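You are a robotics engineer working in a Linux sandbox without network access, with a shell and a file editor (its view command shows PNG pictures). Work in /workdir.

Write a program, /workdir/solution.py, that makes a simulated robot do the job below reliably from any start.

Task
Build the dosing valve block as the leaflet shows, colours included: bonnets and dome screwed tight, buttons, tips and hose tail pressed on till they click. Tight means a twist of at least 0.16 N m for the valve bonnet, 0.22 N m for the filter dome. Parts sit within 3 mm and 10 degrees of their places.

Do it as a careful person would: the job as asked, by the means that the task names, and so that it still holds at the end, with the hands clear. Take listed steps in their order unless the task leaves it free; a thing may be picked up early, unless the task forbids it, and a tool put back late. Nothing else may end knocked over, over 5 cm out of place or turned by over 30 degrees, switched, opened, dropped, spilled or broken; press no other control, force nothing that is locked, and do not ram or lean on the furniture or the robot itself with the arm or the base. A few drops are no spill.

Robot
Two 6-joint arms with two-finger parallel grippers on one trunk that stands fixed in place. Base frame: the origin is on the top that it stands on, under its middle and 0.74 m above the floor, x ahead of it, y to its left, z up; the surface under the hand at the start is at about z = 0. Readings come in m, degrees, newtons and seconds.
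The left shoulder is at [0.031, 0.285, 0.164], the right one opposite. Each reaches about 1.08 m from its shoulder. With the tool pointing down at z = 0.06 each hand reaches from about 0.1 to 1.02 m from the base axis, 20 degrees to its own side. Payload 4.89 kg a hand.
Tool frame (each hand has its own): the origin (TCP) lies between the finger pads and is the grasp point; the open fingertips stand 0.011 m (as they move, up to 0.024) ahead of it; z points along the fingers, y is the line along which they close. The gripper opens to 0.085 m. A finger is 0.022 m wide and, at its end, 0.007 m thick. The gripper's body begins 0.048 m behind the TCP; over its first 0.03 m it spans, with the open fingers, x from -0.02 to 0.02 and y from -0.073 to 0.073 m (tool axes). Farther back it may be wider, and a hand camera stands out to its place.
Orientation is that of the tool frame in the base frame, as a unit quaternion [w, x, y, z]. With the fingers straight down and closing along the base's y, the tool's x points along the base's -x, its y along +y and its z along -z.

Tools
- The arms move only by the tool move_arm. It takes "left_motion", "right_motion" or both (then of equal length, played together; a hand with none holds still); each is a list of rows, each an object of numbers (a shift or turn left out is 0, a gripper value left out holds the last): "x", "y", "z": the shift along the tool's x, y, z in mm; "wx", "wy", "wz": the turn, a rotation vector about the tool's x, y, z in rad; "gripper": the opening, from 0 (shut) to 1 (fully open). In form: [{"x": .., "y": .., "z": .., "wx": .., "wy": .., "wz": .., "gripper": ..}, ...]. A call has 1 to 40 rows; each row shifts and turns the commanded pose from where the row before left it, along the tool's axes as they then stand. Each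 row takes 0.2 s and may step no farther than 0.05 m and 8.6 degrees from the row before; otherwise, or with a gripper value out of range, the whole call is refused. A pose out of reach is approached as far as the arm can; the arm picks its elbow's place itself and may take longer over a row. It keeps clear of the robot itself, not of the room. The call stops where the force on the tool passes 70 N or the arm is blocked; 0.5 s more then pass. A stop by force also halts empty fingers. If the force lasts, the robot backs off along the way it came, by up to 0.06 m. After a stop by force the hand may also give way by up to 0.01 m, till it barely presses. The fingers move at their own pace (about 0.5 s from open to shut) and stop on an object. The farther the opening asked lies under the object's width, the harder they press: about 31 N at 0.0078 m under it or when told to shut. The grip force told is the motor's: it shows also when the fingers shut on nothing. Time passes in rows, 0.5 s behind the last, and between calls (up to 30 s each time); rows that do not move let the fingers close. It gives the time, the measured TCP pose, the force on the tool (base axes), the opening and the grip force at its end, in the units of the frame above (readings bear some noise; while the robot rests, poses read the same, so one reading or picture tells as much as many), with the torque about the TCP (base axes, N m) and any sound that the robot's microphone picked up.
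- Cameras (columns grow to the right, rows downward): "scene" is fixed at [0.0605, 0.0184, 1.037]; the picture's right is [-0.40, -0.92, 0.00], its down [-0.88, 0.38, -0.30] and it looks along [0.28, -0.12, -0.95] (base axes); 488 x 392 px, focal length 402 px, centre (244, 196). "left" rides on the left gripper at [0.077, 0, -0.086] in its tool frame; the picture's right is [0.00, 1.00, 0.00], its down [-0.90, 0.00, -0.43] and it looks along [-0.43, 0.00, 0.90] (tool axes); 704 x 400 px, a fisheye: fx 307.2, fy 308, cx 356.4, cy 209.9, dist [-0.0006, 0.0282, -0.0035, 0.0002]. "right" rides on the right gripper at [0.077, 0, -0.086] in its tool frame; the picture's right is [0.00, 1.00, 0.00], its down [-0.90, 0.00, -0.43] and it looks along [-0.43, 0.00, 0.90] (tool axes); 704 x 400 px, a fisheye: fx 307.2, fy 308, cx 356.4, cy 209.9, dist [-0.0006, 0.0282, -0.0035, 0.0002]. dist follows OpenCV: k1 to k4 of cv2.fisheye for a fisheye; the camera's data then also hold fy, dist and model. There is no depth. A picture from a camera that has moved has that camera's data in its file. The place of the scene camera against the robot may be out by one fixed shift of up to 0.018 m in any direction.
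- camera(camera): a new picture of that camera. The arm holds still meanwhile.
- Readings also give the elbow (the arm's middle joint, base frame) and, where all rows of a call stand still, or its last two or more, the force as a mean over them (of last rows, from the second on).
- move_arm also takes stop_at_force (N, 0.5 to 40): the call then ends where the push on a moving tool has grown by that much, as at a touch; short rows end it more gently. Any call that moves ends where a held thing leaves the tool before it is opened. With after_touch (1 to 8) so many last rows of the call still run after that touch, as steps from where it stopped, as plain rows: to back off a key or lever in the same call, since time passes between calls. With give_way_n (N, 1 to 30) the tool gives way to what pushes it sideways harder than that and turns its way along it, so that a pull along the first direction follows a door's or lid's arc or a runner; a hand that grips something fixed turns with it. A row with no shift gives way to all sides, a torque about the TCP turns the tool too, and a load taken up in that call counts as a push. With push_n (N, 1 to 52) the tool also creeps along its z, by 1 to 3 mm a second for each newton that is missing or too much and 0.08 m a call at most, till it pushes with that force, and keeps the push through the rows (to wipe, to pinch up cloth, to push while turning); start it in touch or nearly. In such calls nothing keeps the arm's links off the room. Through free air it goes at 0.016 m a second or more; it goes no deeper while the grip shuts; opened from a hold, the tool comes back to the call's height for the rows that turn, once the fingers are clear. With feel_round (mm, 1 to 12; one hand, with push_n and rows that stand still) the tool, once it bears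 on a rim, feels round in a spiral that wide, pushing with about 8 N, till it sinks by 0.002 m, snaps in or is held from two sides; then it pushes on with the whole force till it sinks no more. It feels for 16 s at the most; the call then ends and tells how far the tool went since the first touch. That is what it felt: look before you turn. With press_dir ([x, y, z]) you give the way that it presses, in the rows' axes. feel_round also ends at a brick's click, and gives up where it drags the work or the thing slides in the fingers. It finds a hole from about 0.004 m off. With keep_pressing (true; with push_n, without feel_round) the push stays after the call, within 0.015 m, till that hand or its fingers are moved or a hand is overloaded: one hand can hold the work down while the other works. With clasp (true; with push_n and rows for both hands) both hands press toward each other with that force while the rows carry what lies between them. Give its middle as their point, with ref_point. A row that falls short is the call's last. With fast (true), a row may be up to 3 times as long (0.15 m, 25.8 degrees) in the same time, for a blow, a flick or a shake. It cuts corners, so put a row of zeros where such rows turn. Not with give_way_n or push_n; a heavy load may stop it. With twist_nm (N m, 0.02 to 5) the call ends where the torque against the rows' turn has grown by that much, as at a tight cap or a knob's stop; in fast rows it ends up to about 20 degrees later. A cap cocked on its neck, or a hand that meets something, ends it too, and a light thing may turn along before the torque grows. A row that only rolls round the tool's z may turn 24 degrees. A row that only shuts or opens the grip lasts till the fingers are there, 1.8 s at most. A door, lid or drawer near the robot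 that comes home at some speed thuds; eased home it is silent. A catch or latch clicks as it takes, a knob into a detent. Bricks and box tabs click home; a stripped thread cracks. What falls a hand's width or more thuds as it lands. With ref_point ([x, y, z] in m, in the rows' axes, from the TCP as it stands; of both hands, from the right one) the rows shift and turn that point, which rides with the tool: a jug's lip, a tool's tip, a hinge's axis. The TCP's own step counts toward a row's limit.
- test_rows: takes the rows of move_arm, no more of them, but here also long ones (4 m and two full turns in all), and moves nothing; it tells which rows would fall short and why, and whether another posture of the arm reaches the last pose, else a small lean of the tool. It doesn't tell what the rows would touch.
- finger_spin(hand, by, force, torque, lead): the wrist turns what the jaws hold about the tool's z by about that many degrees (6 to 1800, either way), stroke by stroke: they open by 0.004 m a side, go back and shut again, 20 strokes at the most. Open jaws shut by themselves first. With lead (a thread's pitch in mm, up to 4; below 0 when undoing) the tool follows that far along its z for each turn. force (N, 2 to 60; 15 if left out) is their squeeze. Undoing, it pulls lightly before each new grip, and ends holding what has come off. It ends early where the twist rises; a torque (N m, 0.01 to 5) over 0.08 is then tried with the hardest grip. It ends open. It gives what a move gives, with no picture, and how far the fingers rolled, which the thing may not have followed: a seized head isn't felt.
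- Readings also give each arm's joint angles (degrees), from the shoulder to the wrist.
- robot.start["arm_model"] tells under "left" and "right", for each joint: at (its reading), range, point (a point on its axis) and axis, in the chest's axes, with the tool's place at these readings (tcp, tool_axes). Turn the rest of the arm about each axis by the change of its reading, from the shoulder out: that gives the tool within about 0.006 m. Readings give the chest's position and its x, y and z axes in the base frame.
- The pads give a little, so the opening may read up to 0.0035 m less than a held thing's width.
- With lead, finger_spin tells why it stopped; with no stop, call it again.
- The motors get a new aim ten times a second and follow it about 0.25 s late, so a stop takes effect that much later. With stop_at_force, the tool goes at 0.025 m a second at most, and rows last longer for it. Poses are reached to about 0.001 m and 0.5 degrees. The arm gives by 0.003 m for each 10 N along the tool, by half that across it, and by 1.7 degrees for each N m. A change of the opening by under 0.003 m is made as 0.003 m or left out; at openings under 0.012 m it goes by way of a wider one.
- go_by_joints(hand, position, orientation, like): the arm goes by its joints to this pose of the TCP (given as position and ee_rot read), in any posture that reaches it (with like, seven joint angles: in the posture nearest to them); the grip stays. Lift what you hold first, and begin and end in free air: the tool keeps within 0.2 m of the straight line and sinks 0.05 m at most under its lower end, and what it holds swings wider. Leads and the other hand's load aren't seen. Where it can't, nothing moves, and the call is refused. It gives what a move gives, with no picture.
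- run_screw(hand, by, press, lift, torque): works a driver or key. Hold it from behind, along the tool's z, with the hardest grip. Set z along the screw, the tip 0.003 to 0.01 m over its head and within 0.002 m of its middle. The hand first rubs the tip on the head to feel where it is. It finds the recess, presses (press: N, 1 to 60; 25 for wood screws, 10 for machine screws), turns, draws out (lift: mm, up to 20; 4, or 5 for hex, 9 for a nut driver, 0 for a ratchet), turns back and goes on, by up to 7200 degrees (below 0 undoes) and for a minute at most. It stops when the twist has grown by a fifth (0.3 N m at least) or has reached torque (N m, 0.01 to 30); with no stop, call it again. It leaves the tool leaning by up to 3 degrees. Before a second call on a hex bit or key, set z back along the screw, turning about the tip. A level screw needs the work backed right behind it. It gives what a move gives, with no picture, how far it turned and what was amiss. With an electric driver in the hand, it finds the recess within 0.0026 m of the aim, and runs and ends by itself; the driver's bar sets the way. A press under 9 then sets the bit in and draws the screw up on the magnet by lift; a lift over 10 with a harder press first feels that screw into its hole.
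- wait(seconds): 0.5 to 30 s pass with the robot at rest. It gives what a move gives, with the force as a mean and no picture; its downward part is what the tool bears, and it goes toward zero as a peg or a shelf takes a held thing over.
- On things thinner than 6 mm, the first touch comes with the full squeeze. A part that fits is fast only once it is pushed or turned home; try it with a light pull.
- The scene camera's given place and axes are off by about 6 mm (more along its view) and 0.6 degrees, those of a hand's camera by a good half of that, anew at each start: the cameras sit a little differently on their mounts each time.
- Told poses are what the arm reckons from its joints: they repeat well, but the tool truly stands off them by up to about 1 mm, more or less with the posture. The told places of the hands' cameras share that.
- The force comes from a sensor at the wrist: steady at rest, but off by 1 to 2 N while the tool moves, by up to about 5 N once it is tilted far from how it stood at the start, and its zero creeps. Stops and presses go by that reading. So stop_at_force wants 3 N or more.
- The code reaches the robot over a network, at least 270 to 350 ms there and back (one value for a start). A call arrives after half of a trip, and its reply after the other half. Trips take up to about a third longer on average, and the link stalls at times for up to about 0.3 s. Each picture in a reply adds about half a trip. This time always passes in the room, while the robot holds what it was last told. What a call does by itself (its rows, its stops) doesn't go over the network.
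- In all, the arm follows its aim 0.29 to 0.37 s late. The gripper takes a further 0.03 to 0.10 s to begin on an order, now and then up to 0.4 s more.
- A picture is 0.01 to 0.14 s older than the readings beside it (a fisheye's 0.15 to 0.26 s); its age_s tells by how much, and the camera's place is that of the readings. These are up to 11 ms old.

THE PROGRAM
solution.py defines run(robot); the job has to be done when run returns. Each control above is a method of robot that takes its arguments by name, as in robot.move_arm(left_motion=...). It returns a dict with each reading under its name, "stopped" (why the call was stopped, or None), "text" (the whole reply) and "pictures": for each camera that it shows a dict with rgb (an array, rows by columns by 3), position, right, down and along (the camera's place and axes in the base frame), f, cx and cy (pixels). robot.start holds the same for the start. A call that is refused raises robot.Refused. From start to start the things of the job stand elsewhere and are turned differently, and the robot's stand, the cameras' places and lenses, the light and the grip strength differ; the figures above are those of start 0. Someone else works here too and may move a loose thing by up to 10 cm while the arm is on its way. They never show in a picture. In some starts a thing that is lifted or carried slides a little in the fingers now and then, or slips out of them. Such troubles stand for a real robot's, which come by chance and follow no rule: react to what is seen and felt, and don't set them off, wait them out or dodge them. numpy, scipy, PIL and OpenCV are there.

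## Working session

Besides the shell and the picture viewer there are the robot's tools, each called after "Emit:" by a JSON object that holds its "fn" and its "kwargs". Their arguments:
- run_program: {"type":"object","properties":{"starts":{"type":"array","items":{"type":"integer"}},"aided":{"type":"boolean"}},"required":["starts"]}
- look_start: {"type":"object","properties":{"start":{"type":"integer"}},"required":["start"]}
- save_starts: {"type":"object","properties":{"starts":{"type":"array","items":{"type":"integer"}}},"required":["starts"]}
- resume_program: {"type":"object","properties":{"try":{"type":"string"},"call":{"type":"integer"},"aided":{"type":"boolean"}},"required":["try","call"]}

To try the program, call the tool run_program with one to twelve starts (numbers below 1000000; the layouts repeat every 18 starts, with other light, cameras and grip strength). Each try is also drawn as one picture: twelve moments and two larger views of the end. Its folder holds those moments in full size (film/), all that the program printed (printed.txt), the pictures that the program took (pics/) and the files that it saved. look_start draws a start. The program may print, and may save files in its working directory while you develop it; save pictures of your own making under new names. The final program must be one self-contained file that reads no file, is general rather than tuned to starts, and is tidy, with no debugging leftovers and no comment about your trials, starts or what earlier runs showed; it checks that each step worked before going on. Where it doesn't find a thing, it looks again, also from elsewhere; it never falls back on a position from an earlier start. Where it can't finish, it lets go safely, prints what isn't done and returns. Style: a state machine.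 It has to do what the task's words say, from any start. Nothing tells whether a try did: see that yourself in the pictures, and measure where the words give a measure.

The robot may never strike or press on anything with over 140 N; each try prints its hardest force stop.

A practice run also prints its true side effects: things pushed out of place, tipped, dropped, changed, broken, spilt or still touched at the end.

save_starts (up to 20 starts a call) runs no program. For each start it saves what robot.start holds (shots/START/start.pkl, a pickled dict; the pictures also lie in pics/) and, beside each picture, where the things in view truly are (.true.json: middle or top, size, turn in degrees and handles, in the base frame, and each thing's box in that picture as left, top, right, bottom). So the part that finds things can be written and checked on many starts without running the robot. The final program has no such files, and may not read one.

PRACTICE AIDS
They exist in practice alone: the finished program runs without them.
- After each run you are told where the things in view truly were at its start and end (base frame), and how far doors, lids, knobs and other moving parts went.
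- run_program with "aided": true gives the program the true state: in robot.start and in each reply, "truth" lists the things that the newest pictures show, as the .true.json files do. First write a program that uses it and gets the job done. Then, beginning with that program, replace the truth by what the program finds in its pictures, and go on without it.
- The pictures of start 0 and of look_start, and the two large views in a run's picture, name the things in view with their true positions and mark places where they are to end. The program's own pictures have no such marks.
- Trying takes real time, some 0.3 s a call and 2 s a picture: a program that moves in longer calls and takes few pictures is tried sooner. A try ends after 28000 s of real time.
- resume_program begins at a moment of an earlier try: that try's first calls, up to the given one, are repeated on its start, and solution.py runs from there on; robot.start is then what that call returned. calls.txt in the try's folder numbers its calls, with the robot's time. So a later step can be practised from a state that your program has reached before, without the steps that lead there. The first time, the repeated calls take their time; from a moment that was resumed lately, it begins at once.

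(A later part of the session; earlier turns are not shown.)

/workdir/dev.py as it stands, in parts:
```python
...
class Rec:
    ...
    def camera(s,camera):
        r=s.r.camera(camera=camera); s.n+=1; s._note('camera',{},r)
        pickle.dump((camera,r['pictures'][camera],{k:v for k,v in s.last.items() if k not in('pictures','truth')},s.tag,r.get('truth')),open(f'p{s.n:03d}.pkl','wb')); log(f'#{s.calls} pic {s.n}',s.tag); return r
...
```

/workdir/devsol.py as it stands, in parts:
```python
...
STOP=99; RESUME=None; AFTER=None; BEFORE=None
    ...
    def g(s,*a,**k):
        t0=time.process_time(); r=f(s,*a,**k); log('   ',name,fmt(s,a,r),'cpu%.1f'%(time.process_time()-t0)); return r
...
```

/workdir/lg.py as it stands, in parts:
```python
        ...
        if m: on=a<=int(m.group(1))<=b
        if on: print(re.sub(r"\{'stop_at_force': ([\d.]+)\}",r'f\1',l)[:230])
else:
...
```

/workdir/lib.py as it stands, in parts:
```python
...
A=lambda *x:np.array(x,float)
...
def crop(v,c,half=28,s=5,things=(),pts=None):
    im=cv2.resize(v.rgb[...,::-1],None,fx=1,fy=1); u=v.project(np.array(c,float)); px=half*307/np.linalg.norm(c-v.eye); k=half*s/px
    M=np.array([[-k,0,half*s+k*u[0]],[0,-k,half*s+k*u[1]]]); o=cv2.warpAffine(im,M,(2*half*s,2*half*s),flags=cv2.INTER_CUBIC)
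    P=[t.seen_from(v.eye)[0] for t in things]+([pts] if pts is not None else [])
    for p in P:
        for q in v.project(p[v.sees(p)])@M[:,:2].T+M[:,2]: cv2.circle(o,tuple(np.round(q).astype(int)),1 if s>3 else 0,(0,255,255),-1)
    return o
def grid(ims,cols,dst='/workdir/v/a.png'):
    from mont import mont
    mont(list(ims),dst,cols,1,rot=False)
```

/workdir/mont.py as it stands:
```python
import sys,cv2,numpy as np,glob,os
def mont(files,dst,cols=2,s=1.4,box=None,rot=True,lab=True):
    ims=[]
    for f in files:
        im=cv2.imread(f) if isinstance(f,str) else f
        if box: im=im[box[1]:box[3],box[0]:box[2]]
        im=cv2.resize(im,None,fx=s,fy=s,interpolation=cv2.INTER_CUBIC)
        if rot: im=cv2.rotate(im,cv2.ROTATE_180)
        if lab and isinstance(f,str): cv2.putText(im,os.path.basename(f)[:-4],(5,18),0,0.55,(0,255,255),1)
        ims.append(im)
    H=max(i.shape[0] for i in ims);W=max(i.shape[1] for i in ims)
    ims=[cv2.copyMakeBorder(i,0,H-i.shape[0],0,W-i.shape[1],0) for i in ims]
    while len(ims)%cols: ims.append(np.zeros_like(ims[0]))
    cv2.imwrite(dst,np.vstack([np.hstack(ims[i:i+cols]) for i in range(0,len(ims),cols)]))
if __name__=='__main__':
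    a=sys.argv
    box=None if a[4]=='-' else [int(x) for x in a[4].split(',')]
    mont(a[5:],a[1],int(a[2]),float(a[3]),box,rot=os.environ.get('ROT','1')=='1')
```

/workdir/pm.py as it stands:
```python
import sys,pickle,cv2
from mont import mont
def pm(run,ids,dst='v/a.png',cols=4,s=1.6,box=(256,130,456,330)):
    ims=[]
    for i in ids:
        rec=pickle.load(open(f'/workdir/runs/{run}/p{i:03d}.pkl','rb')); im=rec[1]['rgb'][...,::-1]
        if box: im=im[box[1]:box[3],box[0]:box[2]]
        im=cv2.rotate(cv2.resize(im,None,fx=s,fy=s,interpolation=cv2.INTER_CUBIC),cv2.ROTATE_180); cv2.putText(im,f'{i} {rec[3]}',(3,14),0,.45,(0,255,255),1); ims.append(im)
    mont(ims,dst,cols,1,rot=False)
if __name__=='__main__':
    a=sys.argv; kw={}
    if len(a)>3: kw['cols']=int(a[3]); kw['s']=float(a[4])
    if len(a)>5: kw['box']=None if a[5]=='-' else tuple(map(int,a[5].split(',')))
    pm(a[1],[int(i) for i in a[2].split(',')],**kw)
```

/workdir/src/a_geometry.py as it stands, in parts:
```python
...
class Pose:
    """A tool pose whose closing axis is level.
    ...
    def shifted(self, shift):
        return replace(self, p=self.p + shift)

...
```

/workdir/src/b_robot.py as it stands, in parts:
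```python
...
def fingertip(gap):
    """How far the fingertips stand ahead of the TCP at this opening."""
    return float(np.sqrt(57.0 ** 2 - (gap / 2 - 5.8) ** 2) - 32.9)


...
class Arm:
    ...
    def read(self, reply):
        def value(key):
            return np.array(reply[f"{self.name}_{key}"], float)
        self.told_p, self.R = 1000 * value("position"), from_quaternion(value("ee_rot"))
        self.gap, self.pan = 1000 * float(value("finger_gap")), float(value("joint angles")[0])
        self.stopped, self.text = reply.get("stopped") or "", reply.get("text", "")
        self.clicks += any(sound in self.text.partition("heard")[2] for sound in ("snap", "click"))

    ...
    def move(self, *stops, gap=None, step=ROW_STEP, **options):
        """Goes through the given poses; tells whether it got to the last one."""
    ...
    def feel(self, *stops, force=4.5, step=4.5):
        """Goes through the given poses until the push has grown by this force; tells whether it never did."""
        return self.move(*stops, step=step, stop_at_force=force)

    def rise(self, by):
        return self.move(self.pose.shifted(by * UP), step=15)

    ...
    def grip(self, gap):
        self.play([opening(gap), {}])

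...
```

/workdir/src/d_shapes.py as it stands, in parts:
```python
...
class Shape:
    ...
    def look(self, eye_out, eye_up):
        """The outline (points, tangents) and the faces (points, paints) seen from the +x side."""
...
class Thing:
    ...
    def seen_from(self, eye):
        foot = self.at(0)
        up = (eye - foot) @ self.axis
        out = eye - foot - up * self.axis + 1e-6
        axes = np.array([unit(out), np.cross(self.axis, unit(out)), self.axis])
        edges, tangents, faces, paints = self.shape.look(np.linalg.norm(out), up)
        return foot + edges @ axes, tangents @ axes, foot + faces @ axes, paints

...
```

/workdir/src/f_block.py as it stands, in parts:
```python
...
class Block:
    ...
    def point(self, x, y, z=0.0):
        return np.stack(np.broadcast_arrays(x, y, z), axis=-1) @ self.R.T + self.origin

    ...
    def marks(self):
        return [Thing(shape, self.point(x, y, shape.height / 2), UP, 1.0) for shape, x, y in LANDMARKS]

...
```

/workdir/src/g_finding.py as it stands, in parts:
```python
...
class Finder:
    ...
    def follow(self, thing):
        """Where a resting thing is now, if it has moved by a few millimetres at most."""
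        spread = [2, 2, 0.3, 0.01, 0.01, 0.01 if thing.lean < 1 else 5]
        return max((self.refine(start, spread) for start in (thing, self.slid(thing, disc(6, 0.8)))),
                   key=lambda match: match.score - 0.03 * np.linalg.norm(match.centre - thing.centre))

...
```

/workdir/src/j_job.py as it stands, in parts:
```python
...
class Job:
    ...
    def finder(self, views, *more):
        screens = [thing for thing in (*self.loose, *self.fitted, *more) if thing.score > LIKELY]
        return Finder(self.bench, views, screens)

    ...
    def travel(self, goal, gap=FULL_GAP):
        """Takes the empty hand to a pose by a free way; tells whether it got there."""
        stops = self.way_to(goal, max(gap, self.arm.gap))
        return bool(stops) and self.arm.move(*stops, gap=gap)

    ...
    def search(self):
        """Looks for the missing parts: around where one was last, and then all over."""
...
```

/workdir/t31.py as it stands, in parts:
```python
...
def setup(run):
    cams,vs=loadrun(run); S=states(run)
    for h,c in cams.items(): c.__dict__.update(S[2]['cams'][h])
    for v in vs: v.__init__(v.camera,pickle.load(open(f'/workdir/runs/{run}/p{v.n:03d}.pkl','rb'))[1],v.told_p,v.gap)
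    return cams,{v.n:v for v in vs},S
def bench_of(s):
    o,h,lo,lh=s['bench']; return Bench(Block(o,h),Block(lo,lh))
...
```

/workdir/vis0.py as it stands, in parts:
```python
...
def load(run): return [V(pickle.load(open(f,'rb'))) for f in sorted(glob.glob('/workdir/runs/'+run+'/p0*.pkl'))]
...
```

View /workdir/v/a.png

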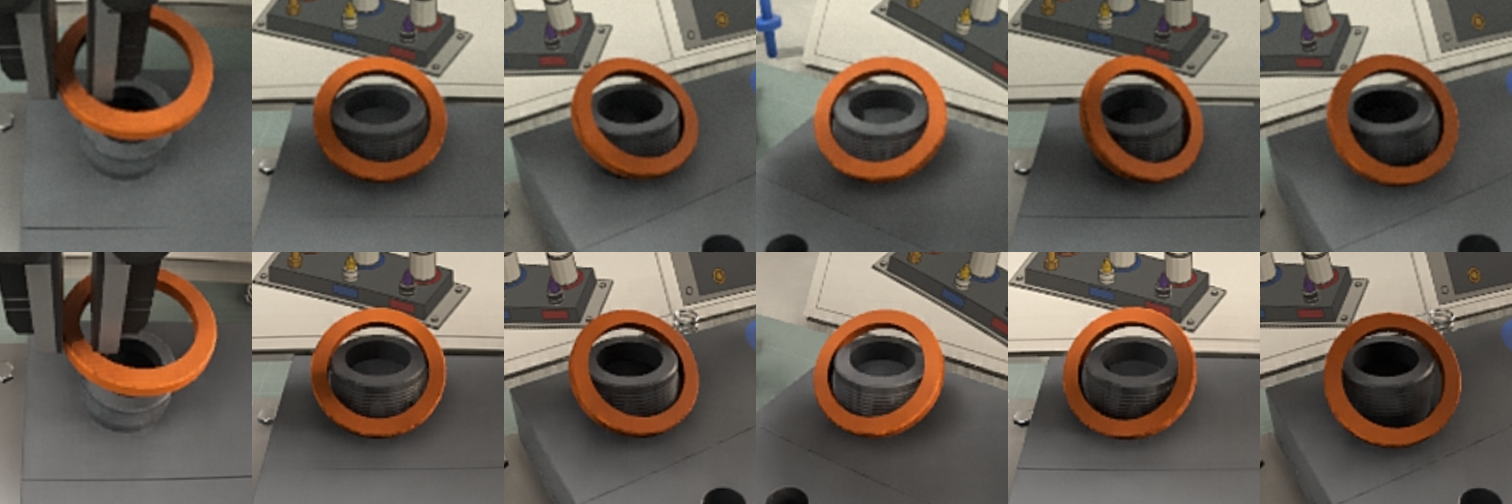

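```bash
cd /workdir && for r in 007_start0 008_start0 008_start1 009_start2 009_start5 009_start7 010_start5 010_start8; do echo "--- $r"; awk '/== pick gasket/{on=1} on{print} /== choose/{if(on)exit}' runs/$r/log.txt | grep -v " pic \|block_now\|^== c\|^== aim" | sed 's/head pan.*//;s/stopped in row.*/TOUCH/;s/move_a//;s/Tz [-0-9.]*//;s/stop_at_force/f/;s/^#[0-9]* [0-9/]*s//' | cut -c1-100 | head -13; done 2>&1 | head -110; ls *.py | tr '\n' ' '
```

```text
--- 007_start0
--- 008_start0
== pick gasket (left) 
  r [ 239.3 -160.7   38.4] F [ 0.3 -0.2  0.5]  g 21.6/0 {'f': 4.5}  
  r [ 239.2 -160.7   38.3] F [ 0.7 -0.4  0.5]  g 8.4/7   
  r [ 239.  -159.9   83.6] F [ 0.2 -0.1 -0.8]  g 8.4/7   
  r [425.5  11.5 105.3] F [ 0.7  0.2 -0.2]  g 8.4/7   
    in_hand gasket d[ 0.2 -0.1 -0. ] turn[ 0.  -0.4  0. ] s1.21 snug 0.54 cpu0.1
== insert gasket (left) 
  r [425.2  11.8  87.5] F [-0.2  0.2 -0.1]  g 8.4/7 {'f': 4.5}  
  r [425.   12.1  85.3] F [ 0.4 -0.5  0.5]  g 8.4/7 {'f': 4.5} TOUCH
  r [425.1  12.1  85.3] F [ 0.2 -0.5  0.2]  g 16.8/0   
  r [424.7  11.7 134.8] F [ 0.1  0.  -0.3]  g 16.8/0   
  r [411.5  -5.   90. ] F [ 0.5 -0.6 -1.6]  g 85.2/0   
    CHECK gasket (left) [0.  0.1 0.4] lean 0.4 s0.33 snug 0.43 0 0
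--- 008_start1
== pick gasket (left) 
  r [ 239.2 -110.    38.6] F [ 0.4  0.4 -0.4]  g 21.8/0 {'f': 4.5}  
  r [ 239.2 -110.    38.5] F [ 0.4  0.2 -0.4]  g 8.3/8   
  r [ 239.4 -110.    83.7] F [ 0.8  0.2 -0.6]  g 8.3/8   
  r [425.8  62.  105.5] F [ 0.4  0.  -0.1]  g 8.3/9   
    in_hand gasket d[-0.7  0.  -0.1] turn[ 0.   0.2 -0. ] s1.24 snug 0.41 cpu0.1
== insert gasket (left) 
  r [425.7  62.   87. ] F [ 0.6 -0.2 -0.1]  g 8.3/8 {'f': 4.5}  
  r [425.6  61.9  84.7] F [0.8 0.5 0.7]  g 8.3/8 {'f': 4.5} TOUCH
  r [425.5  61.9  84.7] F [0.4 0.3 0. ]  g 17.9/0   
  r [425.3  62.  134.4] F [ 0.8 -0.1 -0.9]  g 17.9/0   
  r [411.2  45.1  89.3] F [0.1 0.7 0.2]  g 85.1/0   
    CHECK gasket (left) [0.  0.3 0.7] lean 1.0 s0.32 snug 0.41 0 0
--- 009_start2
== pick gasket (left) 
  r [ 271.2 -161.    39.2] F [ 0.  -0.3  0.7]  g 20.9/0 {'f': 4.5}  
  r [ 271.2 -161.    39.2] F [-0.2 -0.4  0.8]  g 8.4/6   
  r [ 271.  -161.    83.7] F [-0.3 -0.3 -0.1]  g 8.4/7   
  r [424.9  11.7 105.9] F [-0.2 -0.2  1.2]  g 8.4/7   
    in_hand gasket d[-0.5 -0.  -0.1] turn[ 0.   0.1 -0. ] s1.19 snug 0.43 cpu0.0
== insert gasket (left) 
  r [425.7  11.2  88.1] F [-0.6 -0.2  0.6]  g 8.4/6 {'f': 4.5}  
  r [424.5  10.8  85.2] F [0.  0.1 1.5]  g 8.4/7 {'f': 4.5} TOUCH
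  r [424.5  10.8  85.2] F [-0.2  0.1  0.7]  g 17.2/0   
  r [424.8  11.1 134.5] F [ 0.  -0.2 -0.5]  g 17.2/0   
  r [411.7  -5.3  89. ] F [-0.2 -0.2  0.5]  g 85.1/0   
    in_place gasket (left) [ 0.   0.5 -0.2] lean 1.9 s1.07 snug 0.63 cpu0.0
--- 009_start5
== pick gasket (left) 
  r [ 271.5 -161.3   38.1] F [0.4 0.4 1.3]  g 22.0/0 {'f': 4.5}  
  r [ 271.5 -161.3   38.1] F [0.6 0.3 1.2]  g 8.8/8   
  r [ 271.1 -161.3   83.8] F [ 0.5  0.2 -0.6]  g 8.8/8   
  r [425.1  11.7 104.7] F [-0.3  0.4  0.6]  g 8.8/8   
    in_hand gasket d[-0.7  0.1 -0. ] turn[-0.  -0.1  0. ] s0.71 snug 0.26 cpu0.0
== insert gasket (left) 
  r [425.5  11.9  87.3] F [-0.5  0.3  0.7]  g 8.8/8 {'f': 4.5}  
  r [425.3  11.8  84.9] F [0.2 0.5 1.4]  g 8.8/8 {'f': 4.5} TOUCH
  r [425.3  11.8  84.9] F [0.  0.2 1. ]  g 17.3/0   
  r [424.9  11.7 134.7] F [ 0.2 -0.1 -0.2]  g 17.3/0   
  r [410.3  -5.   89.3] F [ 0.  -0.6  0.4]  g 85.1/0   
    in_place gasket (left) None cpu0.1
--- 009_start7
== pick gasket (left) 
  r [ 221.6 -160.4   38.6] F [-0.2 -0.2  0.1]  g 21.1/0 {'f': 4.5}  
  r [ 221.6 -160.4   38.5] F [-0.4 -0.1  0.3]  g 8.3/27   
  r [ 221.6 -160.3   83.3] F [-0.3  0.  -0.3]  g 8.3/26   
  r [375.6  11.5 106. ] F [-0.8  0.1  0.3]  g 8.3/26   
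    in_hand gasket d[-0.2  0.  -0.1] turn[ 0.  -0.2  0. ] s1.21 snug 0.36 cpu0.0
== insert gasket (left) 
  r [374.9  11.4  87.3] F [-0.2 -0.2 -0.1]  g 8.3/26 {'f': 4.5}  
  r [374.9  11.5  85.4] F [-0.7  0.   0.7]  g 8.3/26 {'f': 4.5} TOUCH
  r [374.9  11.5  85.4] F [-0.4 -0.1  0.1]  g 17.3/0   
  r [374.7  11.6 135.1] F [ 0.1 -0.1 -0.3]  g 17.3/0   
  r [361.6  -5.   89. ] F [-1.1  0.6 -0.1]  g 85.1/0   
    in_place gasket (left) None cpu0.0
--- 010_start5
== pick gasket (left) 
  r [ 270.7 -160.2   38.4] F [-0.3  0.8  0.2]  g 21.2/0 {'f': 4.5}  
  r [ 270.8 -160.1   38.4] F [-0.2  0.4  0.2]  g 8.5/25   
  r [ 270.4 -160.2   83.2] F [-0.1  0.2  0. ]  g 8.5/26   
  r [424.1  12.3 104.6] F [0.4 0.7 1. ]  g 8.5/25   
    in_hand gasket d[-0.1 -0.1 -0.2] turn[ 0.1 -0.2  0. ] s1.18 snug 0.43 cpu0.1
== insert gasket (left) 
  r [424.2  11.7  87.1] F [0.  0.6 0.9]  g 8.5/25 {'f': 4.5}  
  r [424.7  11.8  85. ] F [0.1 0.5 1.8]  g 8.5/25 {'f': 4.5} TOUCH
  r [424.7  11.8  85. ] F [0.6 0.5 1.1]  g 17.6/0   
  r [424.1  11.7 134.9] F [0.  0.8 0.2]  g 17.6/0   
== tamp gasket (left) {'insert': 1}
  r [424.4  -5.1 110.6] F [0.2 0.  0.6]  g 36.4/0   
--- 010_start8
== pick gasket (left) 
  r [220.7 -60.9  38.5] F [-0.1  0.2  0.5]  g 21.6/0 {'f': 4.5}  
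  r [220.7 -60.9  38.5] F [0.  0.  0.5]  g 8.3/24   
  r [220.9 -60.8  83.8] F [ 0.   0.2 -0.3]  g 8.3/24   
  r [374.8 111.5 105.5] F [0.1 0.2 0.8]  g 8.0/24   
    in_hand gasket d[-1.  -0.2 -0.3] turn[-0. -0.  0.] s1.16 snug 0.31 cpu0.1
== insert gasket (left) 
  r [373.4 111.9  87.1] F [0.1 0.2 0.3]  g 8.0/23 {'f': 4.5}  
  r [373.7 111.8  85.5] F [ 0.1 -0.1  1.3]  g 8.0/24 {'f': 4.5} TOUCH
  r [373.6 111.8  85.5] F [0.  0.  0.8]  g 17.2/0   
  r [373.8 112.  135.5] F [ 0.   0.3 -0.2]  g 17.2/0   
== tamp gasket (left) {'insert': 1}
  r [375.3  94.5 110.8] F [-0.3  0.5  0.6]  g 36.4/0   
cfg.py dev.py devsol.py e1.py e5.py e6.py e7.py ed.py exp.py fit0.py geo.py good_014.py lg.py lib.py mont.py pf.py pm.py r5.py sm.py snap.py solution.py t1.py t10.py t11.py t12.py t13.py t14.py t15.py t16.py t17.py t18.py t19.py t2.py t20.py t21.py t22.py t23.py t24.py t25.py t26.py t3.py t30.py t31.py t32.py t33.py t34.py t35.py t36.py t37.py t38.py t39.py t4.py t40.py t41.py t42.py t43.py t44.py t5.py t6.py t7.py t8.py t9.py up.py vis0.py 
```

```bash
cd /workdir && python - <<'E'
import pickle
r=pickle.load(open('runs/015_start50/p023.pkl','rb')); print([t for t in r[4] if 'gasket' in t['name']])
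E
cat > cfg.py <<'E'
RESUME=('015_start50',51,0); STOP=0
def gt(R):
    r=R.camera(camera='right'); return [(np.round(1000*np.array(t['centre'])).tolist(),t.get('tilt'),t['size']) for t in r['truth'] if 'gasket' in t['name']]
def BEFORE(job,R):
    arm=job.arm; g=[t for t in job.loose if t.shape is GASKET][0]; b=job.bench.block
    def at(c,gap,h=0): return Pose(c+UP*(fingertip(gap)-4.5),h)
    job.travel(at(g.centre,42).shifted(45*UP),55); log(gt(R)); g=job.finder([arm.look()]).follow(g); log(g.centre)
    for gap in (42.5,41.5,40.5,39.5,37.5):
        arm.feel(at(g.centre,42)); arm.grip(gap); log('GAP',gap,gt(R)); arm.rise(15); log('UP',gt(R)); arm.feel(at(g.centre,42)); arm.grip(55)
    arm.feel(at(g.centre,42)); arm.grip(40.5); arm.rise(80)
    c=b.point(0,LEFT,2.5)
    arm.move(at(c,42).shifted(45*UP)); log('OVER',gt(R))
    arm.feel(at(c,42).shifted(22*UP)); arm.feel(at(c,42).shifted(3*UP),step=2); log('DOWN',gt(R)); arm.grip(55); log('OPEN',gt(R)); arm.rise(40); log(gt(R))
E
```

```text
[{'name': 'bowl gasket', 'centre': [0.255, -0.165, 0.019], 'size': [0.043, 0.043, 0.005], 'yaw': -90.0, 'tilt': 0, 'foot_top_z': [0.016, 0.021]}]
```

Emit:
{"fn": "resume_program", "kwargs": {"try": "015_start50", "call": 51, "aided": true}}

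```text
start 50: the program ran to its end; ended at 164 s after 51 calls; force stops 0; side effects: none; picture: runs/016_start50/film.png
truly, at the start (base frame, m): valve seat middle [0.305, 0.115, 0.016], turned -90.0 degrees; blue valve stem middle [0.529, 0.151, 0.036], turned 79.0 degrees; valve spring middle [0.368, 0.126, 0.019], turned -114.0 degrees; white nozzle middle [0.537, 0.193, 0.018], turned -99.0 degrees; valve seat middle [0.25, -0.103, 0.016], turned 55.0 degrees; red valve stem middle [0.465, -0.305, 0.045], turned -90.0 degrees; valve spring middle [0.465, -0.375, 0.019], turned -90.0 degrees; black nozzle middle [0.385, -0.305, 0.027], turned -90.0 degrees; inlet filter middle [0.152, -0.201, 0.021], turned 78.0 degrees; bowl gasket middle [0.255, -0.165, 0.019], turned -90.0 degrees; valve bonnet middle [0.428, 0.106, 0.028], turned -37.0 degrees; blue valve button middle [0.275, 0.205, 0.017], turned -90.0 degrees; yellow metering tip middle [0.255, 0.045, 0.026], turned -90.0 degrees; valve bonnet middle [0.365, -0.395, 0.035], turned -90.0 degrees; red valve button middle [0.275, -0.395, 0.017], turned -90.0 degrees; purple metering tip middle [0.183, -0.267, 0.007], turned -65.0 degrees
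truly, at the end (base frame, m): valve seat middle [0.305, 0.115, 0.016], turned -90.0 degrees; blue valve stem middle [0.529, 0.151, 0.036], turned 79.0 degrees; valve spring middle [0.368, 0.126, 0.019], turned -114.0 degrees; white nozzle middle [0.537, 0.193, 0.018], turned -99.0 degrees; valve seat middle [0.25, -0.103, 0.016], turned 55.0 degrees; red valve stem middle [0.465, -0.305, 0.045], turned -90.0 degrees; valve spring middle [0.465, -0.375, 0.019], turned -90.0 degrees; black nozzle middle [0.385, -0.305, 0.027], turned -90.0 degrees; inlet filter middle [0.152, -0.201, 0.021], turned 78.0 degrees; bowl gasket middle [0.256, -0.165, 0.019], turned -89.0 degrees; valve bonnet middle [0.428, 0.105, 0.028], turned -37.0 degrees; blue valve button middle [0.275, 0.205, 0.017], turned -90.0 degrees; yellow metering tip middle [0.255, 0.045, 0.026], turned -90.0 degrees; valve bonnet middle [0.365, -0.395, 0.035], turned -90.0 degrees; red valve button middle [0.275, -0.395, 0.017], turned -90.0 degrees; purple metering tip middle [0.183, -0.267, 0.007], turned -65.0 degrees
done 0 t164 cpu1
```

```bash
cd /workdir && cat runs/016_start50/log.txt | grep -v " pic " | sed 's/head pan.*//;s/stopped in row.*/TOUCH/;s/move_a//;s/Tz [-0-9.]*//;s/stop_at_force/f/;s/^#[0-9]* [0-9/]*s//' | cut -c1-100 | grep -v "g 5[45]" | head -40; python pm.py 016_start50 2,3,9,11 4 1.9
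```

```text
resumed ('015_start50', 51, 0) choose
[([255.0, -165.0, 19.0], 0, [0.043, 0.043, 0.005])]
    follow orange gasket [ 254.7 -165.4   17.8] l0.0 h26 s1.37 d[ 0.3 -0.1 -0. ] snug 0.57 cpu0.1
[ 254.66 -165.38   17.81]
  r [ 254.7 -165.2   35. ] F [ 0.7 -0.1  0.6]  g 42.8/0   
GAP 42.5 [([255.0, -165.0, 19.0], 0, [0.043, 0.043, 0.005])]
  r [ 254.9 -165.1   50. ] F [ 0.9  0.2 -0.8]  g 42.8/0   
UP [([255.0, -165.0, 33.0], 0, [0.043, 0.043, 0.005])]
  r [ 254.7 -165.3   35.7] F [ 0.2 -0.2  0.3]  g 42.8/0 {'f': 4.5}  
  r [ 254.6 -165.4   35.1] F [ 0.5 -0.1 -0.4]  g 42.5/1   
GAP 41.5 [([255.0, -165.0, 19.0], 0, [0.043, 0.043, 0.005])]
  r [ 254.7 -165.2   49.5] F [ 0.4 -0.1 -0.3]  g 42.8/0   
UP [([255.0, -165.0, 33.0], 0, [0.043, 0.043, 0.005])]
  r [ 254.9 -165.    35.5] F [0.5 0.2 0.6]  g 42.8/1 {'f': 4.5}  
  r [ 254.9 -165.    35.5] F [ 0.5 -0.2  0.9]  g 40.9/1   
GAP 40.5 [([255.0, -165.0, 19.0], 0, [0.043, 0.043, 0.005])]
  r [ 254.6 -165.4   50.6] F [ 1.  -0.1 -0.9]  g 40.3/0   
UP [([255.0, -166.0, 19.0], 0, [0.043, 0.043, 0.005])]
  r [ 254.9 -165.6   43.2] F [0.5 0.2 1.1]  g 40.9/0 {'f': 4.5} TOUCH
  r [ 254.5 -165.6   35.6] F [ 0.6 -0.2 -0.1]  g 40.0/1   
GAP 39.5 [([255.0, -166.0, 19.0], 0, [0.043, 0.043, 0.005])]
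  r [ 254.9 -165.8   50.5] F [ 0.   0.6 -0.1]  g 40.0/1   
UP [([255.0, -165.0, 19.0], 0, [0.043, 0.043, 0.005])]
  r [ 254.9 -165.6   43.3] F [ 0.7 -0.2  0.6]  g 39.7/0 {'f': 4.5} TOUCH
  r [ 253.7 -165.3   35.7] F [0.7 0.1 0.4]  g 37.5/0   
GAP 37.5 [([255.0, -165.0, 19.0], 0, [0.043, 0.043, 0.005])]
  r [ 254.9 -165.1   50.3] F [-0.5  0.  -0.1]  g 37.5/0   
UP [([256.0, -166.0, 19.0], 0, [0.043, 0.043, 0.005])]
  r [ 255.3 -165.2   43.7] F [ 0.4 -0.3  1.4]  g 37.5/0 {'f': 4.5} TOUCH
  r [ 253.8 -165.5   35.2] F [0.2 0.2 0.9]  g 40.9/0   
  r [ 254.3 -165.5  114.4] F [ 0.5  0.  -0.2]  g 40.9/0   
  r [425.6  -5.1 107.5] F [0.1 0.8 0.3]  g 40.9/0   
OVER [([256.0, -165.0, 19.0], 0, [0.043, 0.043, 0.005])]
  r [424.7  -5.1  84.7] F [0.4 0.9 0.1]  g 40.9/0 {'f': 4.5}  
  r [425.1  -5.   65.7] F [0.6 0.  0.2]  g 40.9/0 {'f': 4.5}  
DOWN [([256.0, -165.0, 19.0], 0, [0.043, 0.043, 0.005])]
OPEN [([256.0, -165.0, 19.0], 0, [0.043, 0.043, 0.005])]
[([256.0, -165.0, 19.0], 0, [0.043, 0.043, 0.005])]
```

View /workdir/v/a.png

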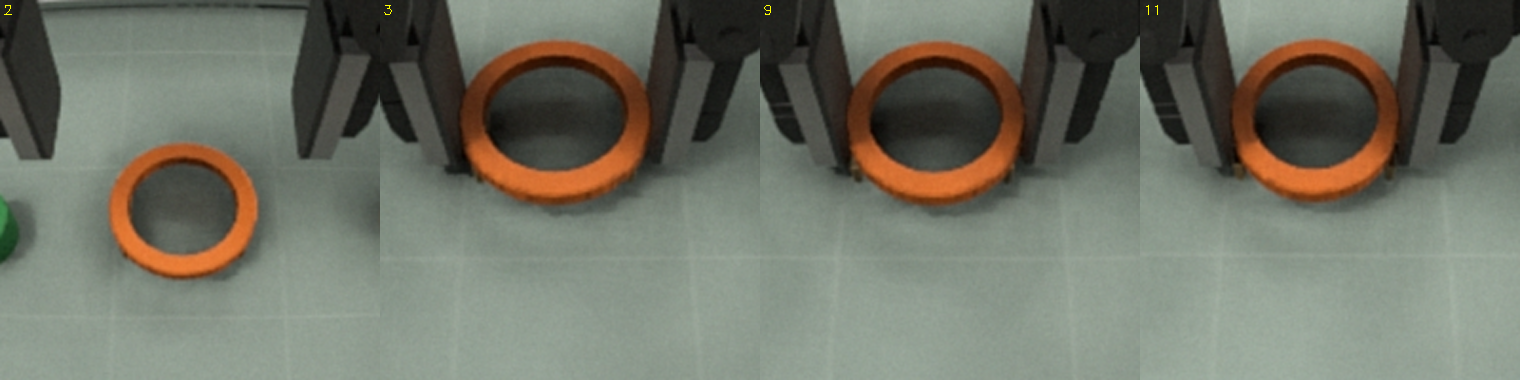

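```bash
cd /workdir && cat > t45.py <<'E'
import re,sys,glob,numpy as np
for run in sorted(glob.glob('runs/01[125]_*')):
    L=open(run+'/log.txt').read().split('== choose seat')[0].split('\n'); out=[]; st=''; b=None
    for l in L:
        if l.startswith('=='): st=l.split()[1]
        if 'block_now' in l: b=np.array(re.search(r'\[(.*?)\]',l).group(1).split(),float)
        if 'in_hand' in l: out.append(re.search(r'd(\[.*?\])',l).group(1).replace(' ',''))
        m=re.search(r"move_a . \[(.*?)\].*stop_at_force': ([\d.]+)",l)
        if m and b is not None:
            p=np.array(m.group(1).split(),float)-b
            if st=='insert' and 'TOUCH' in l: out.append('rel(%.1f %.1f %.1f)'%(p[0],p[1]-90-16.7,p[2]-23.9-18))
            if st=='tamp': out.append(('L' if m.group(2)=='6' else 'T')+'%.0f'%(p[2]-23.5))
        if 'in_place' in l: out.append('|')
    if b is not None: print(run[5:],*out[:14])
E
python t45.py
```

```text
011_start10 [-0.8-0.1-0.2] rel(-0.6 -0.3 1.0) L23 T6 |
011_start11 [-0.6-0.1-0.2] rel(-0.4 0.5 0.6) L19 T6 |
011_start12 [-0.6-0.1-0.2] rel(-0.2 -0.4 0.2) L18 T6 |
011_start14 [-0.3-0.2-0.2] rel(-0.7 0.7 0.6) L19 T6 |
011_start5 [-0.1-0.1-0.2] rel(-1.1 0.5 0.5) L24 T21 L23 T6 |
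011_start6 [0.2-0.-0.] rel(-0.8 -0.0 0.4) L19 T5 |
011_start7 [-0.5-0.1-0.1] rel(-0.2 0.5 0.6) L19 T6 |
011_start8 [-0.1-0.1-0.] rel(-0.1 -0.0 0.1) L18 T6 |
012_start10 [-0.9-0.-0.1] rel(-1.2 0.3 0.4) L24 T21 L23 T23 | | L23 T22 L25 T22 | L23
012_start11 [-0.1-0.1-0.1] rel(-0.9 0.2 0.8) L19 T6 |
012_start12 [0.8-0.4-0.1] rel(-0.0 0.1 0.9) L19 T6 |
012_start13 [-0.10.0.] rel(1.7 -0.5 0.1) L30 T18 L28 T23 | | L24 T18 L23 T9 | L24
012_start14 [-0.30.-0.1] rel(-1.2 -0.4 1.3) L23 T20 L18 T6 |
012_start15 [-0.4-0.1-0.2] rel(-0.5 -0.3 0.4) L18 T5 |
012_start16 [-0.1-0.1-0.2] rel(-0.7 -0.0 0.4) L18 T5 |
012_start4 [-0.6-0.1-0.2] rel(0.1 0.1 0.3) L18 T5 |
012_start5 [-0.1-0.1-0.1] rel(-0.5 0.0 0.3) L18 T6 |
012_start6 [-0.4-0.-0.1] rel(0.2 0.5 0.5) L19 T6 |
012_start7 [-0.4-0.1-0.2] rel(-0.6 0.6 0.3) L19 T6 |
012_start8 [-0.1-0.1-0.1] rel(-0.9 -0.0 0.6) L23 T20 L18 T5 |
015_start36 [0.3-0.0.1] rel(-1.1 0.1 2.8) L23 T22 L23 T7 | | L28 T14 L27 T8 | L20
015_start38 [-0.7-0.2-0.3] rel(-0.8 0.4 0.6) L19 T5 |
015_start40 [-0.6-0.1-0.2] rel(-0.2 0.1 0.5) L18 T6 |
015_start41 [-0.-0.1-0.1] rel(0.4 0.6 0.7) L19 T6 |
015_start42 [-0.1-0.1-0.] rel(-0.2 0.0 0.2) L19 T6 |
015_start43 [-0.4-0.-0.] rel(0.4 0.3 0.7) L19 T6 |
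015_start44 [-0.1-0.1-0.1] rel(-0.2 -0.0 0.3) L18 T6 |
015_start45 [-0.4-0.1-0.1] rel(-0.3 0.1 0.7) L19 T6 |
015_start46 [-0.2-0.1-0.2] rel(-0.4 -0.7 0.0) L19 T6 |
015_start47 [-0.7-0.1-0.1] rel(-1.6 -0.1 0.5) L24 T18 L19 T6 |
015_start49 [0.2-0.0.1] rel(-0.3 0.0 0.2) L19 T5 |
015_start50 [-0.4-0.1-0.2] rel(-1.2 0.3 0.4) L24 T22 L23 T9 | | L27 T6 | L26 T8 |
```

```bash
cd /workdir && cat > lq.py <<'E'
"""compact call log: lq.py RUN 'start regex' N [skip regex]"""
import sys,re
L=open(f'/workdir/runs/{sys.argv[1]}/log.txt').read().split('\n'); i=next(k for k,l in enumerate(L) if re.search(sys.argv[2],l)); n=0
for l in L[i:]:
    if 'block_now' in l or len(sys.argv)>4 and re.search(sys.argv[4],l): continue
    for a,b in(('head pan.*',''),('stopped in row (\\d+) \\(\\w+ hand\\):','r\\1'),('move_a ',''),('Tz [-0-9.]*',''),("\\{'stop_at_force': ([\\d.]+)\\}",'f\\1'),(' \\d+/\\d+s',''),(", 'press_dir': \\[.*?\\]",''),(" \\{'(insert|setback|press|check|search).*",''),('cpu\\S+',''),(' +',' '),('\\[ ','[')): l=re.sub(a,b,l)
    print(l[:210]); n+=1
    if n>=int(sys.argv[3]): break
E
python lq.py 015_start42 "== plan hose" 48
```

```text
== plan hose tail (left) 
 right [254.5 -35. 61.6] h0 t0.0 open 24 > [372. -5. 88.1] h0 t-0.0 
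== approach hose tail (left) 
#440 r [253.7 -35.3 106.9] F [0.1 -0.1 0.7] g 23.2/0 
#442 pic 89 15 approach
 follow brass hose tail [255.5 -35.2 33.5] l0.0 h36 s1.37 d[1. -0.2 0. ] snug 0.45 
== pick hose tail (left) 
#443 r [255.3 -34.8 61.2] F [-0.7 1.1 0.3] g 23.2/0 f4.5 
#444 r [255.3 -34.7 61.2] F [-0.7 1.3 0.8] g 12.0/31 
#445 r [255.3 -35.2 105.8] F [0.1 0.1 -0.9] g 12.0/30 
== carry hose tail (left) 
#447 r [372.3 -5.2 113.8] F [-0.9 0.8 0.3] g 12.0/31 
== aim hose tail (left) 
#448 pic 90 15 aim
 in_hand hose tail d[-0.3 0. -0. ] turn[0.1 -0.2 -0. ] s0.67 snug 0.34 
== insert hose tail (left) 
#449 r [372. -5.1 95.6] F [0. 1.3 0.2] g 12.0/31 f4.5 
#450 r [372.2 -5. 94.1] F [-0.1 0.8 1.1] g 12.0/31 f4.5 r3 TOUCH 
#451 r [372.3 -4.9 94. ] F [0.1 1. 1.2] g 12.0/31 f8 r4 TOUCH 
#452 r [372.3 -3.9 91.8] F [-2.1 -5. 8.6] g 11.6/30 {'push_n': 9, 'feel_round': 3} the right tool went since the first touch: [0.0, 0.0011, -0.0021]
#453 r [371.9 -3.1 110.1] F [-0.1 1.1 -0.3] g 11.6/31 
== aim hose tail (left)
#454 pic 91 15 aim
 in_hand hose tail d[-0.5 -0. -0. ] turn[-0. -0.2 -0. ] s0.29 snug 0.34 
== insert hose tail (left)
#455 r [372.6 -5. 95.8] F [0.4 0.9 -0.3] g 11.6/31 f4.5 
#456 r [372.4 -4.7 92. ] F [-0.1 0.4 1.3] g 11.6/31 f4.5 r4 TOUCH 
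#457 r [372.4 -4.7 91.9] F [0.2 0.5 1.5] g 11.6/32 f8 r5 TOUCH 
#458 r [373.6 -7. 91.2] F [-1. 3.2 1.8] g 11.6/30 {'push_n': 9, 'feel_round': 3} r8 it sank and bears again, or is held from two sides the right tool went since the first touch: [0.0011, -0.0023, -0.0007]
#459 r [372.2 -5.6 112.7] F [-0.1 0. -0.6] g 11.6/30 
== put_aside hose tail (left)
== finish hose tail (left)
#460 r [372.2 -4.5 101.2] F [-0.3 0.6 0.6] g 11.6/31 f4.5 r5 TOUCH 
#461 r [372.2 -4.5 101.1] F [-0.6 0.6 0.3] g 19.6/0 
#462 r [371.6 -4.6 151.4] F [-0.1 0.6 -0.8] g 19.6/0 
#464 r [479.2 -501.2 359.2] F [0.3 1. 0.1] g 19.6/0 
== report hose tail (left)
```

```bash
cd /workdir && cat > t46.py <<'E'
import re,sys,glob,numpy as np
name=sys.argv[1]
for run in sorted(glob.glob('runs/01[25-9]_*')+glob.glob('runs/0[2-9]*')) if len(sys.argv)<3 else ['runs/'+r for r in sys.argv[2:]]:
    try: L=open(run+'/log.txt').read().split('\n')
    except: continue
    out=[]; st=''; cur=''
    for l in L:
        if l.startswith('=='): st=l.split()[1]; cur=l
        if name not in cur: continue
        m=re.search(r'> \[(.*?)\] h(\S+) t(\S+)',l)
        if m: g=np.array(m.group(1).split(),float); tl=m.group(3)
        if 'in_hand' in l: out.append('t'+tl+re.search(r'd(\[.*?\])',l).group(1).replace('  ',' ').replace('[ ','['))
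        m=re.search(r"move_a . \[(.*?)\] F \[(.*?)\].*?(stop_at_force|push_n)': ([\d.]+)",l)
        if m and st in('insert','press'):
            p=np.array(m.group(1).split(),float)-g
            if 'TOUCH' in l or m.group(3)=='push_n' or 'heard' in l: out.append(('P' if st=='press' else '')+('f' if m.group(3)[0]=='s' else 'R' if 'feel_r' in l else 'p')+m.group(4)+(':%.1f'%p[2] if st=='insert' else '')+('(%.1f %.1f)'%tuple(p[:2]) if st=='insert' and (m.group(4)=='4.5' or 'feel_r' in l) else '')+('*' if 'heard' in l else ''))
    if out: print(run[5:],*out[:16])
E
python t46.py "hose tail"; cat > t44.py <<'E'
from t31 import *
cams,V,S=setup('015_start42'); b=bench_of(S[-1]).block; print(b)
ims=[]
for n in (89,90,91):
    t=[t for t in V[n].truth if 'tail' in t['name']][0]; print(t,V[n].tool_p); c=1000*A(*t['centre'])
    ims.append(crop(V[n],c-15*UP,40,5,pts=b.marks[3].seen_from(V[n].eye)[0]))
grid(ims,3)
E
python t44.py
```

```text
012_start10 t0.0[-0.5 0.1 -0.1] f4.5:-4.3(0.0 0.3) f16:-4.4 Pf4.5 Pp32*
012_start11 t0.0[0.1 0.1 -0. ] f4.5:-3.1(-0.2 -0.2) f16:-3.2 Pf4.5 Pp32*
012_start12 t0.0[-0.8 -0.3 -0.2] f4.5:5.7(-0.7 -0.1) f8:5.7 R9:-5.4(1.8 0.3) f16:-5.5 Pf4.5 Pp32*
012_start14 t-0.0[-0.3 0.2 -0.1] f4.5:-3.3(-0.1 -0.1) f16:-3.4 Pf4.5 Pp32*
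012_start15 t0.0[-0.2 0.2 -0.1] f4.5:-3.6(-0.4 0.1) f16:-3.8 Pf4.5 Pp32*
012_start16 t-0.0[-0.5 0.2 -0.1] f4.5:-3.1(-0.1 0.0) f16:-3.1 Pf4.5 Pp32*
012_start4 t-0.0[0.4 0.1 0.4] f4.5:-3.2(-0.4 -0.1) f16:-3.2 Pf4.5 Pp32*
012_start5 t0.0[-0.1 0.1 -0.1] f4.5:-3.3(0.0 -0.3) f16:-3.4 Pf4.5 Pp32*
012_start6 t-0.0[-0.1 0.2 -0. ] f4.5:-3.6(-0.1 0.1) f16:-3.6 Pf4.5 Pp32*
012_start7 t-0.0[-0.1 0.2 -0.1] f4.5:-3.0(-0.8 -0.1) f16:-3.0 Pf4.5 Pp32*
012_start8 t-0.0[-0.  0.1 -0.1] f4.5:-4.0(-0.3 0.1) f16:-4.1 Pf4.5 Pp32*
015_start38 t-0.0[0.2 -0. -0. ] f4.5:-2.4(0.0 0.1) f16:-2.5 Pf4.5 Pp28*
015_start40 t-0.0[-0.4 0.1 -0.1] f4.5:-3.9(-0.3 -0.1) f16:-4.0 Pf4.5 Pp28*
015_start41 t-0.0[0. 0. 0.4] f4.5:4.8(-2.0 -0.2) f16:-5.8*
015_start42 t-0.0[-0.3 0. -0. ] f4.5:6.0(0.2 0.0) f8:5.9 R9:3.7(0.3 1.1) t-0.0[-0.5 -0. -0. ] f4.5:3.9(0.4 0.3) f8:3.8 R9:3.1(1.6 -2.0)
015_start43 t-0.0[-0.1 0.1 -0. ] f4.5:-2.8(0.3 0.2) f16:-2.9 Pf4.5 Pp28*
015_start44 t0.0[0.  0.2 -0. ] f4.5:-3.5(-0.7 0.1) f16:-3.6 Pf4.5 Pp28*
015_start45 t-0.0[-0.3 0.1 -0.1] f4.5:-3.5(-0.4 0.2) f16:-3.6 Pf4.5 Pp28*
015_start46 t0.0[0.1 0.1 -0. ] f4.5:-2.8(-0.5 0.1) f16:-2.9 Pf4.5 Pp28*
015_start47 t-0.0[0.2 0. -0. ] f4.5:-3.1(0.1 -0.1) f16:-3.2 Pf4.5 Pp28*
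015_start49 t-0.0[-0.3 0.2 -0.1] f4.5:-3.6(-0.2 0.3) f16:-3.7 Pf4.5 Pp28*
Block(origin=array([424.55, -95.07,  42.98]), heading=0.10521217917619867)Traceback (most recent call last):
  File "/workdir/t44.py", line 5, in <module>
    t=[t for t in V[n].truth if 'tail' in t['name']][0]; print(t,V[n].tool_p); c=1000*A(*t['centre'])
      ~~~~~~~~~~~~~~~~~~~~~~~~~~~~~~~~~~~~~~~~~~~~~~^^^
IndexError: list index out of range
```

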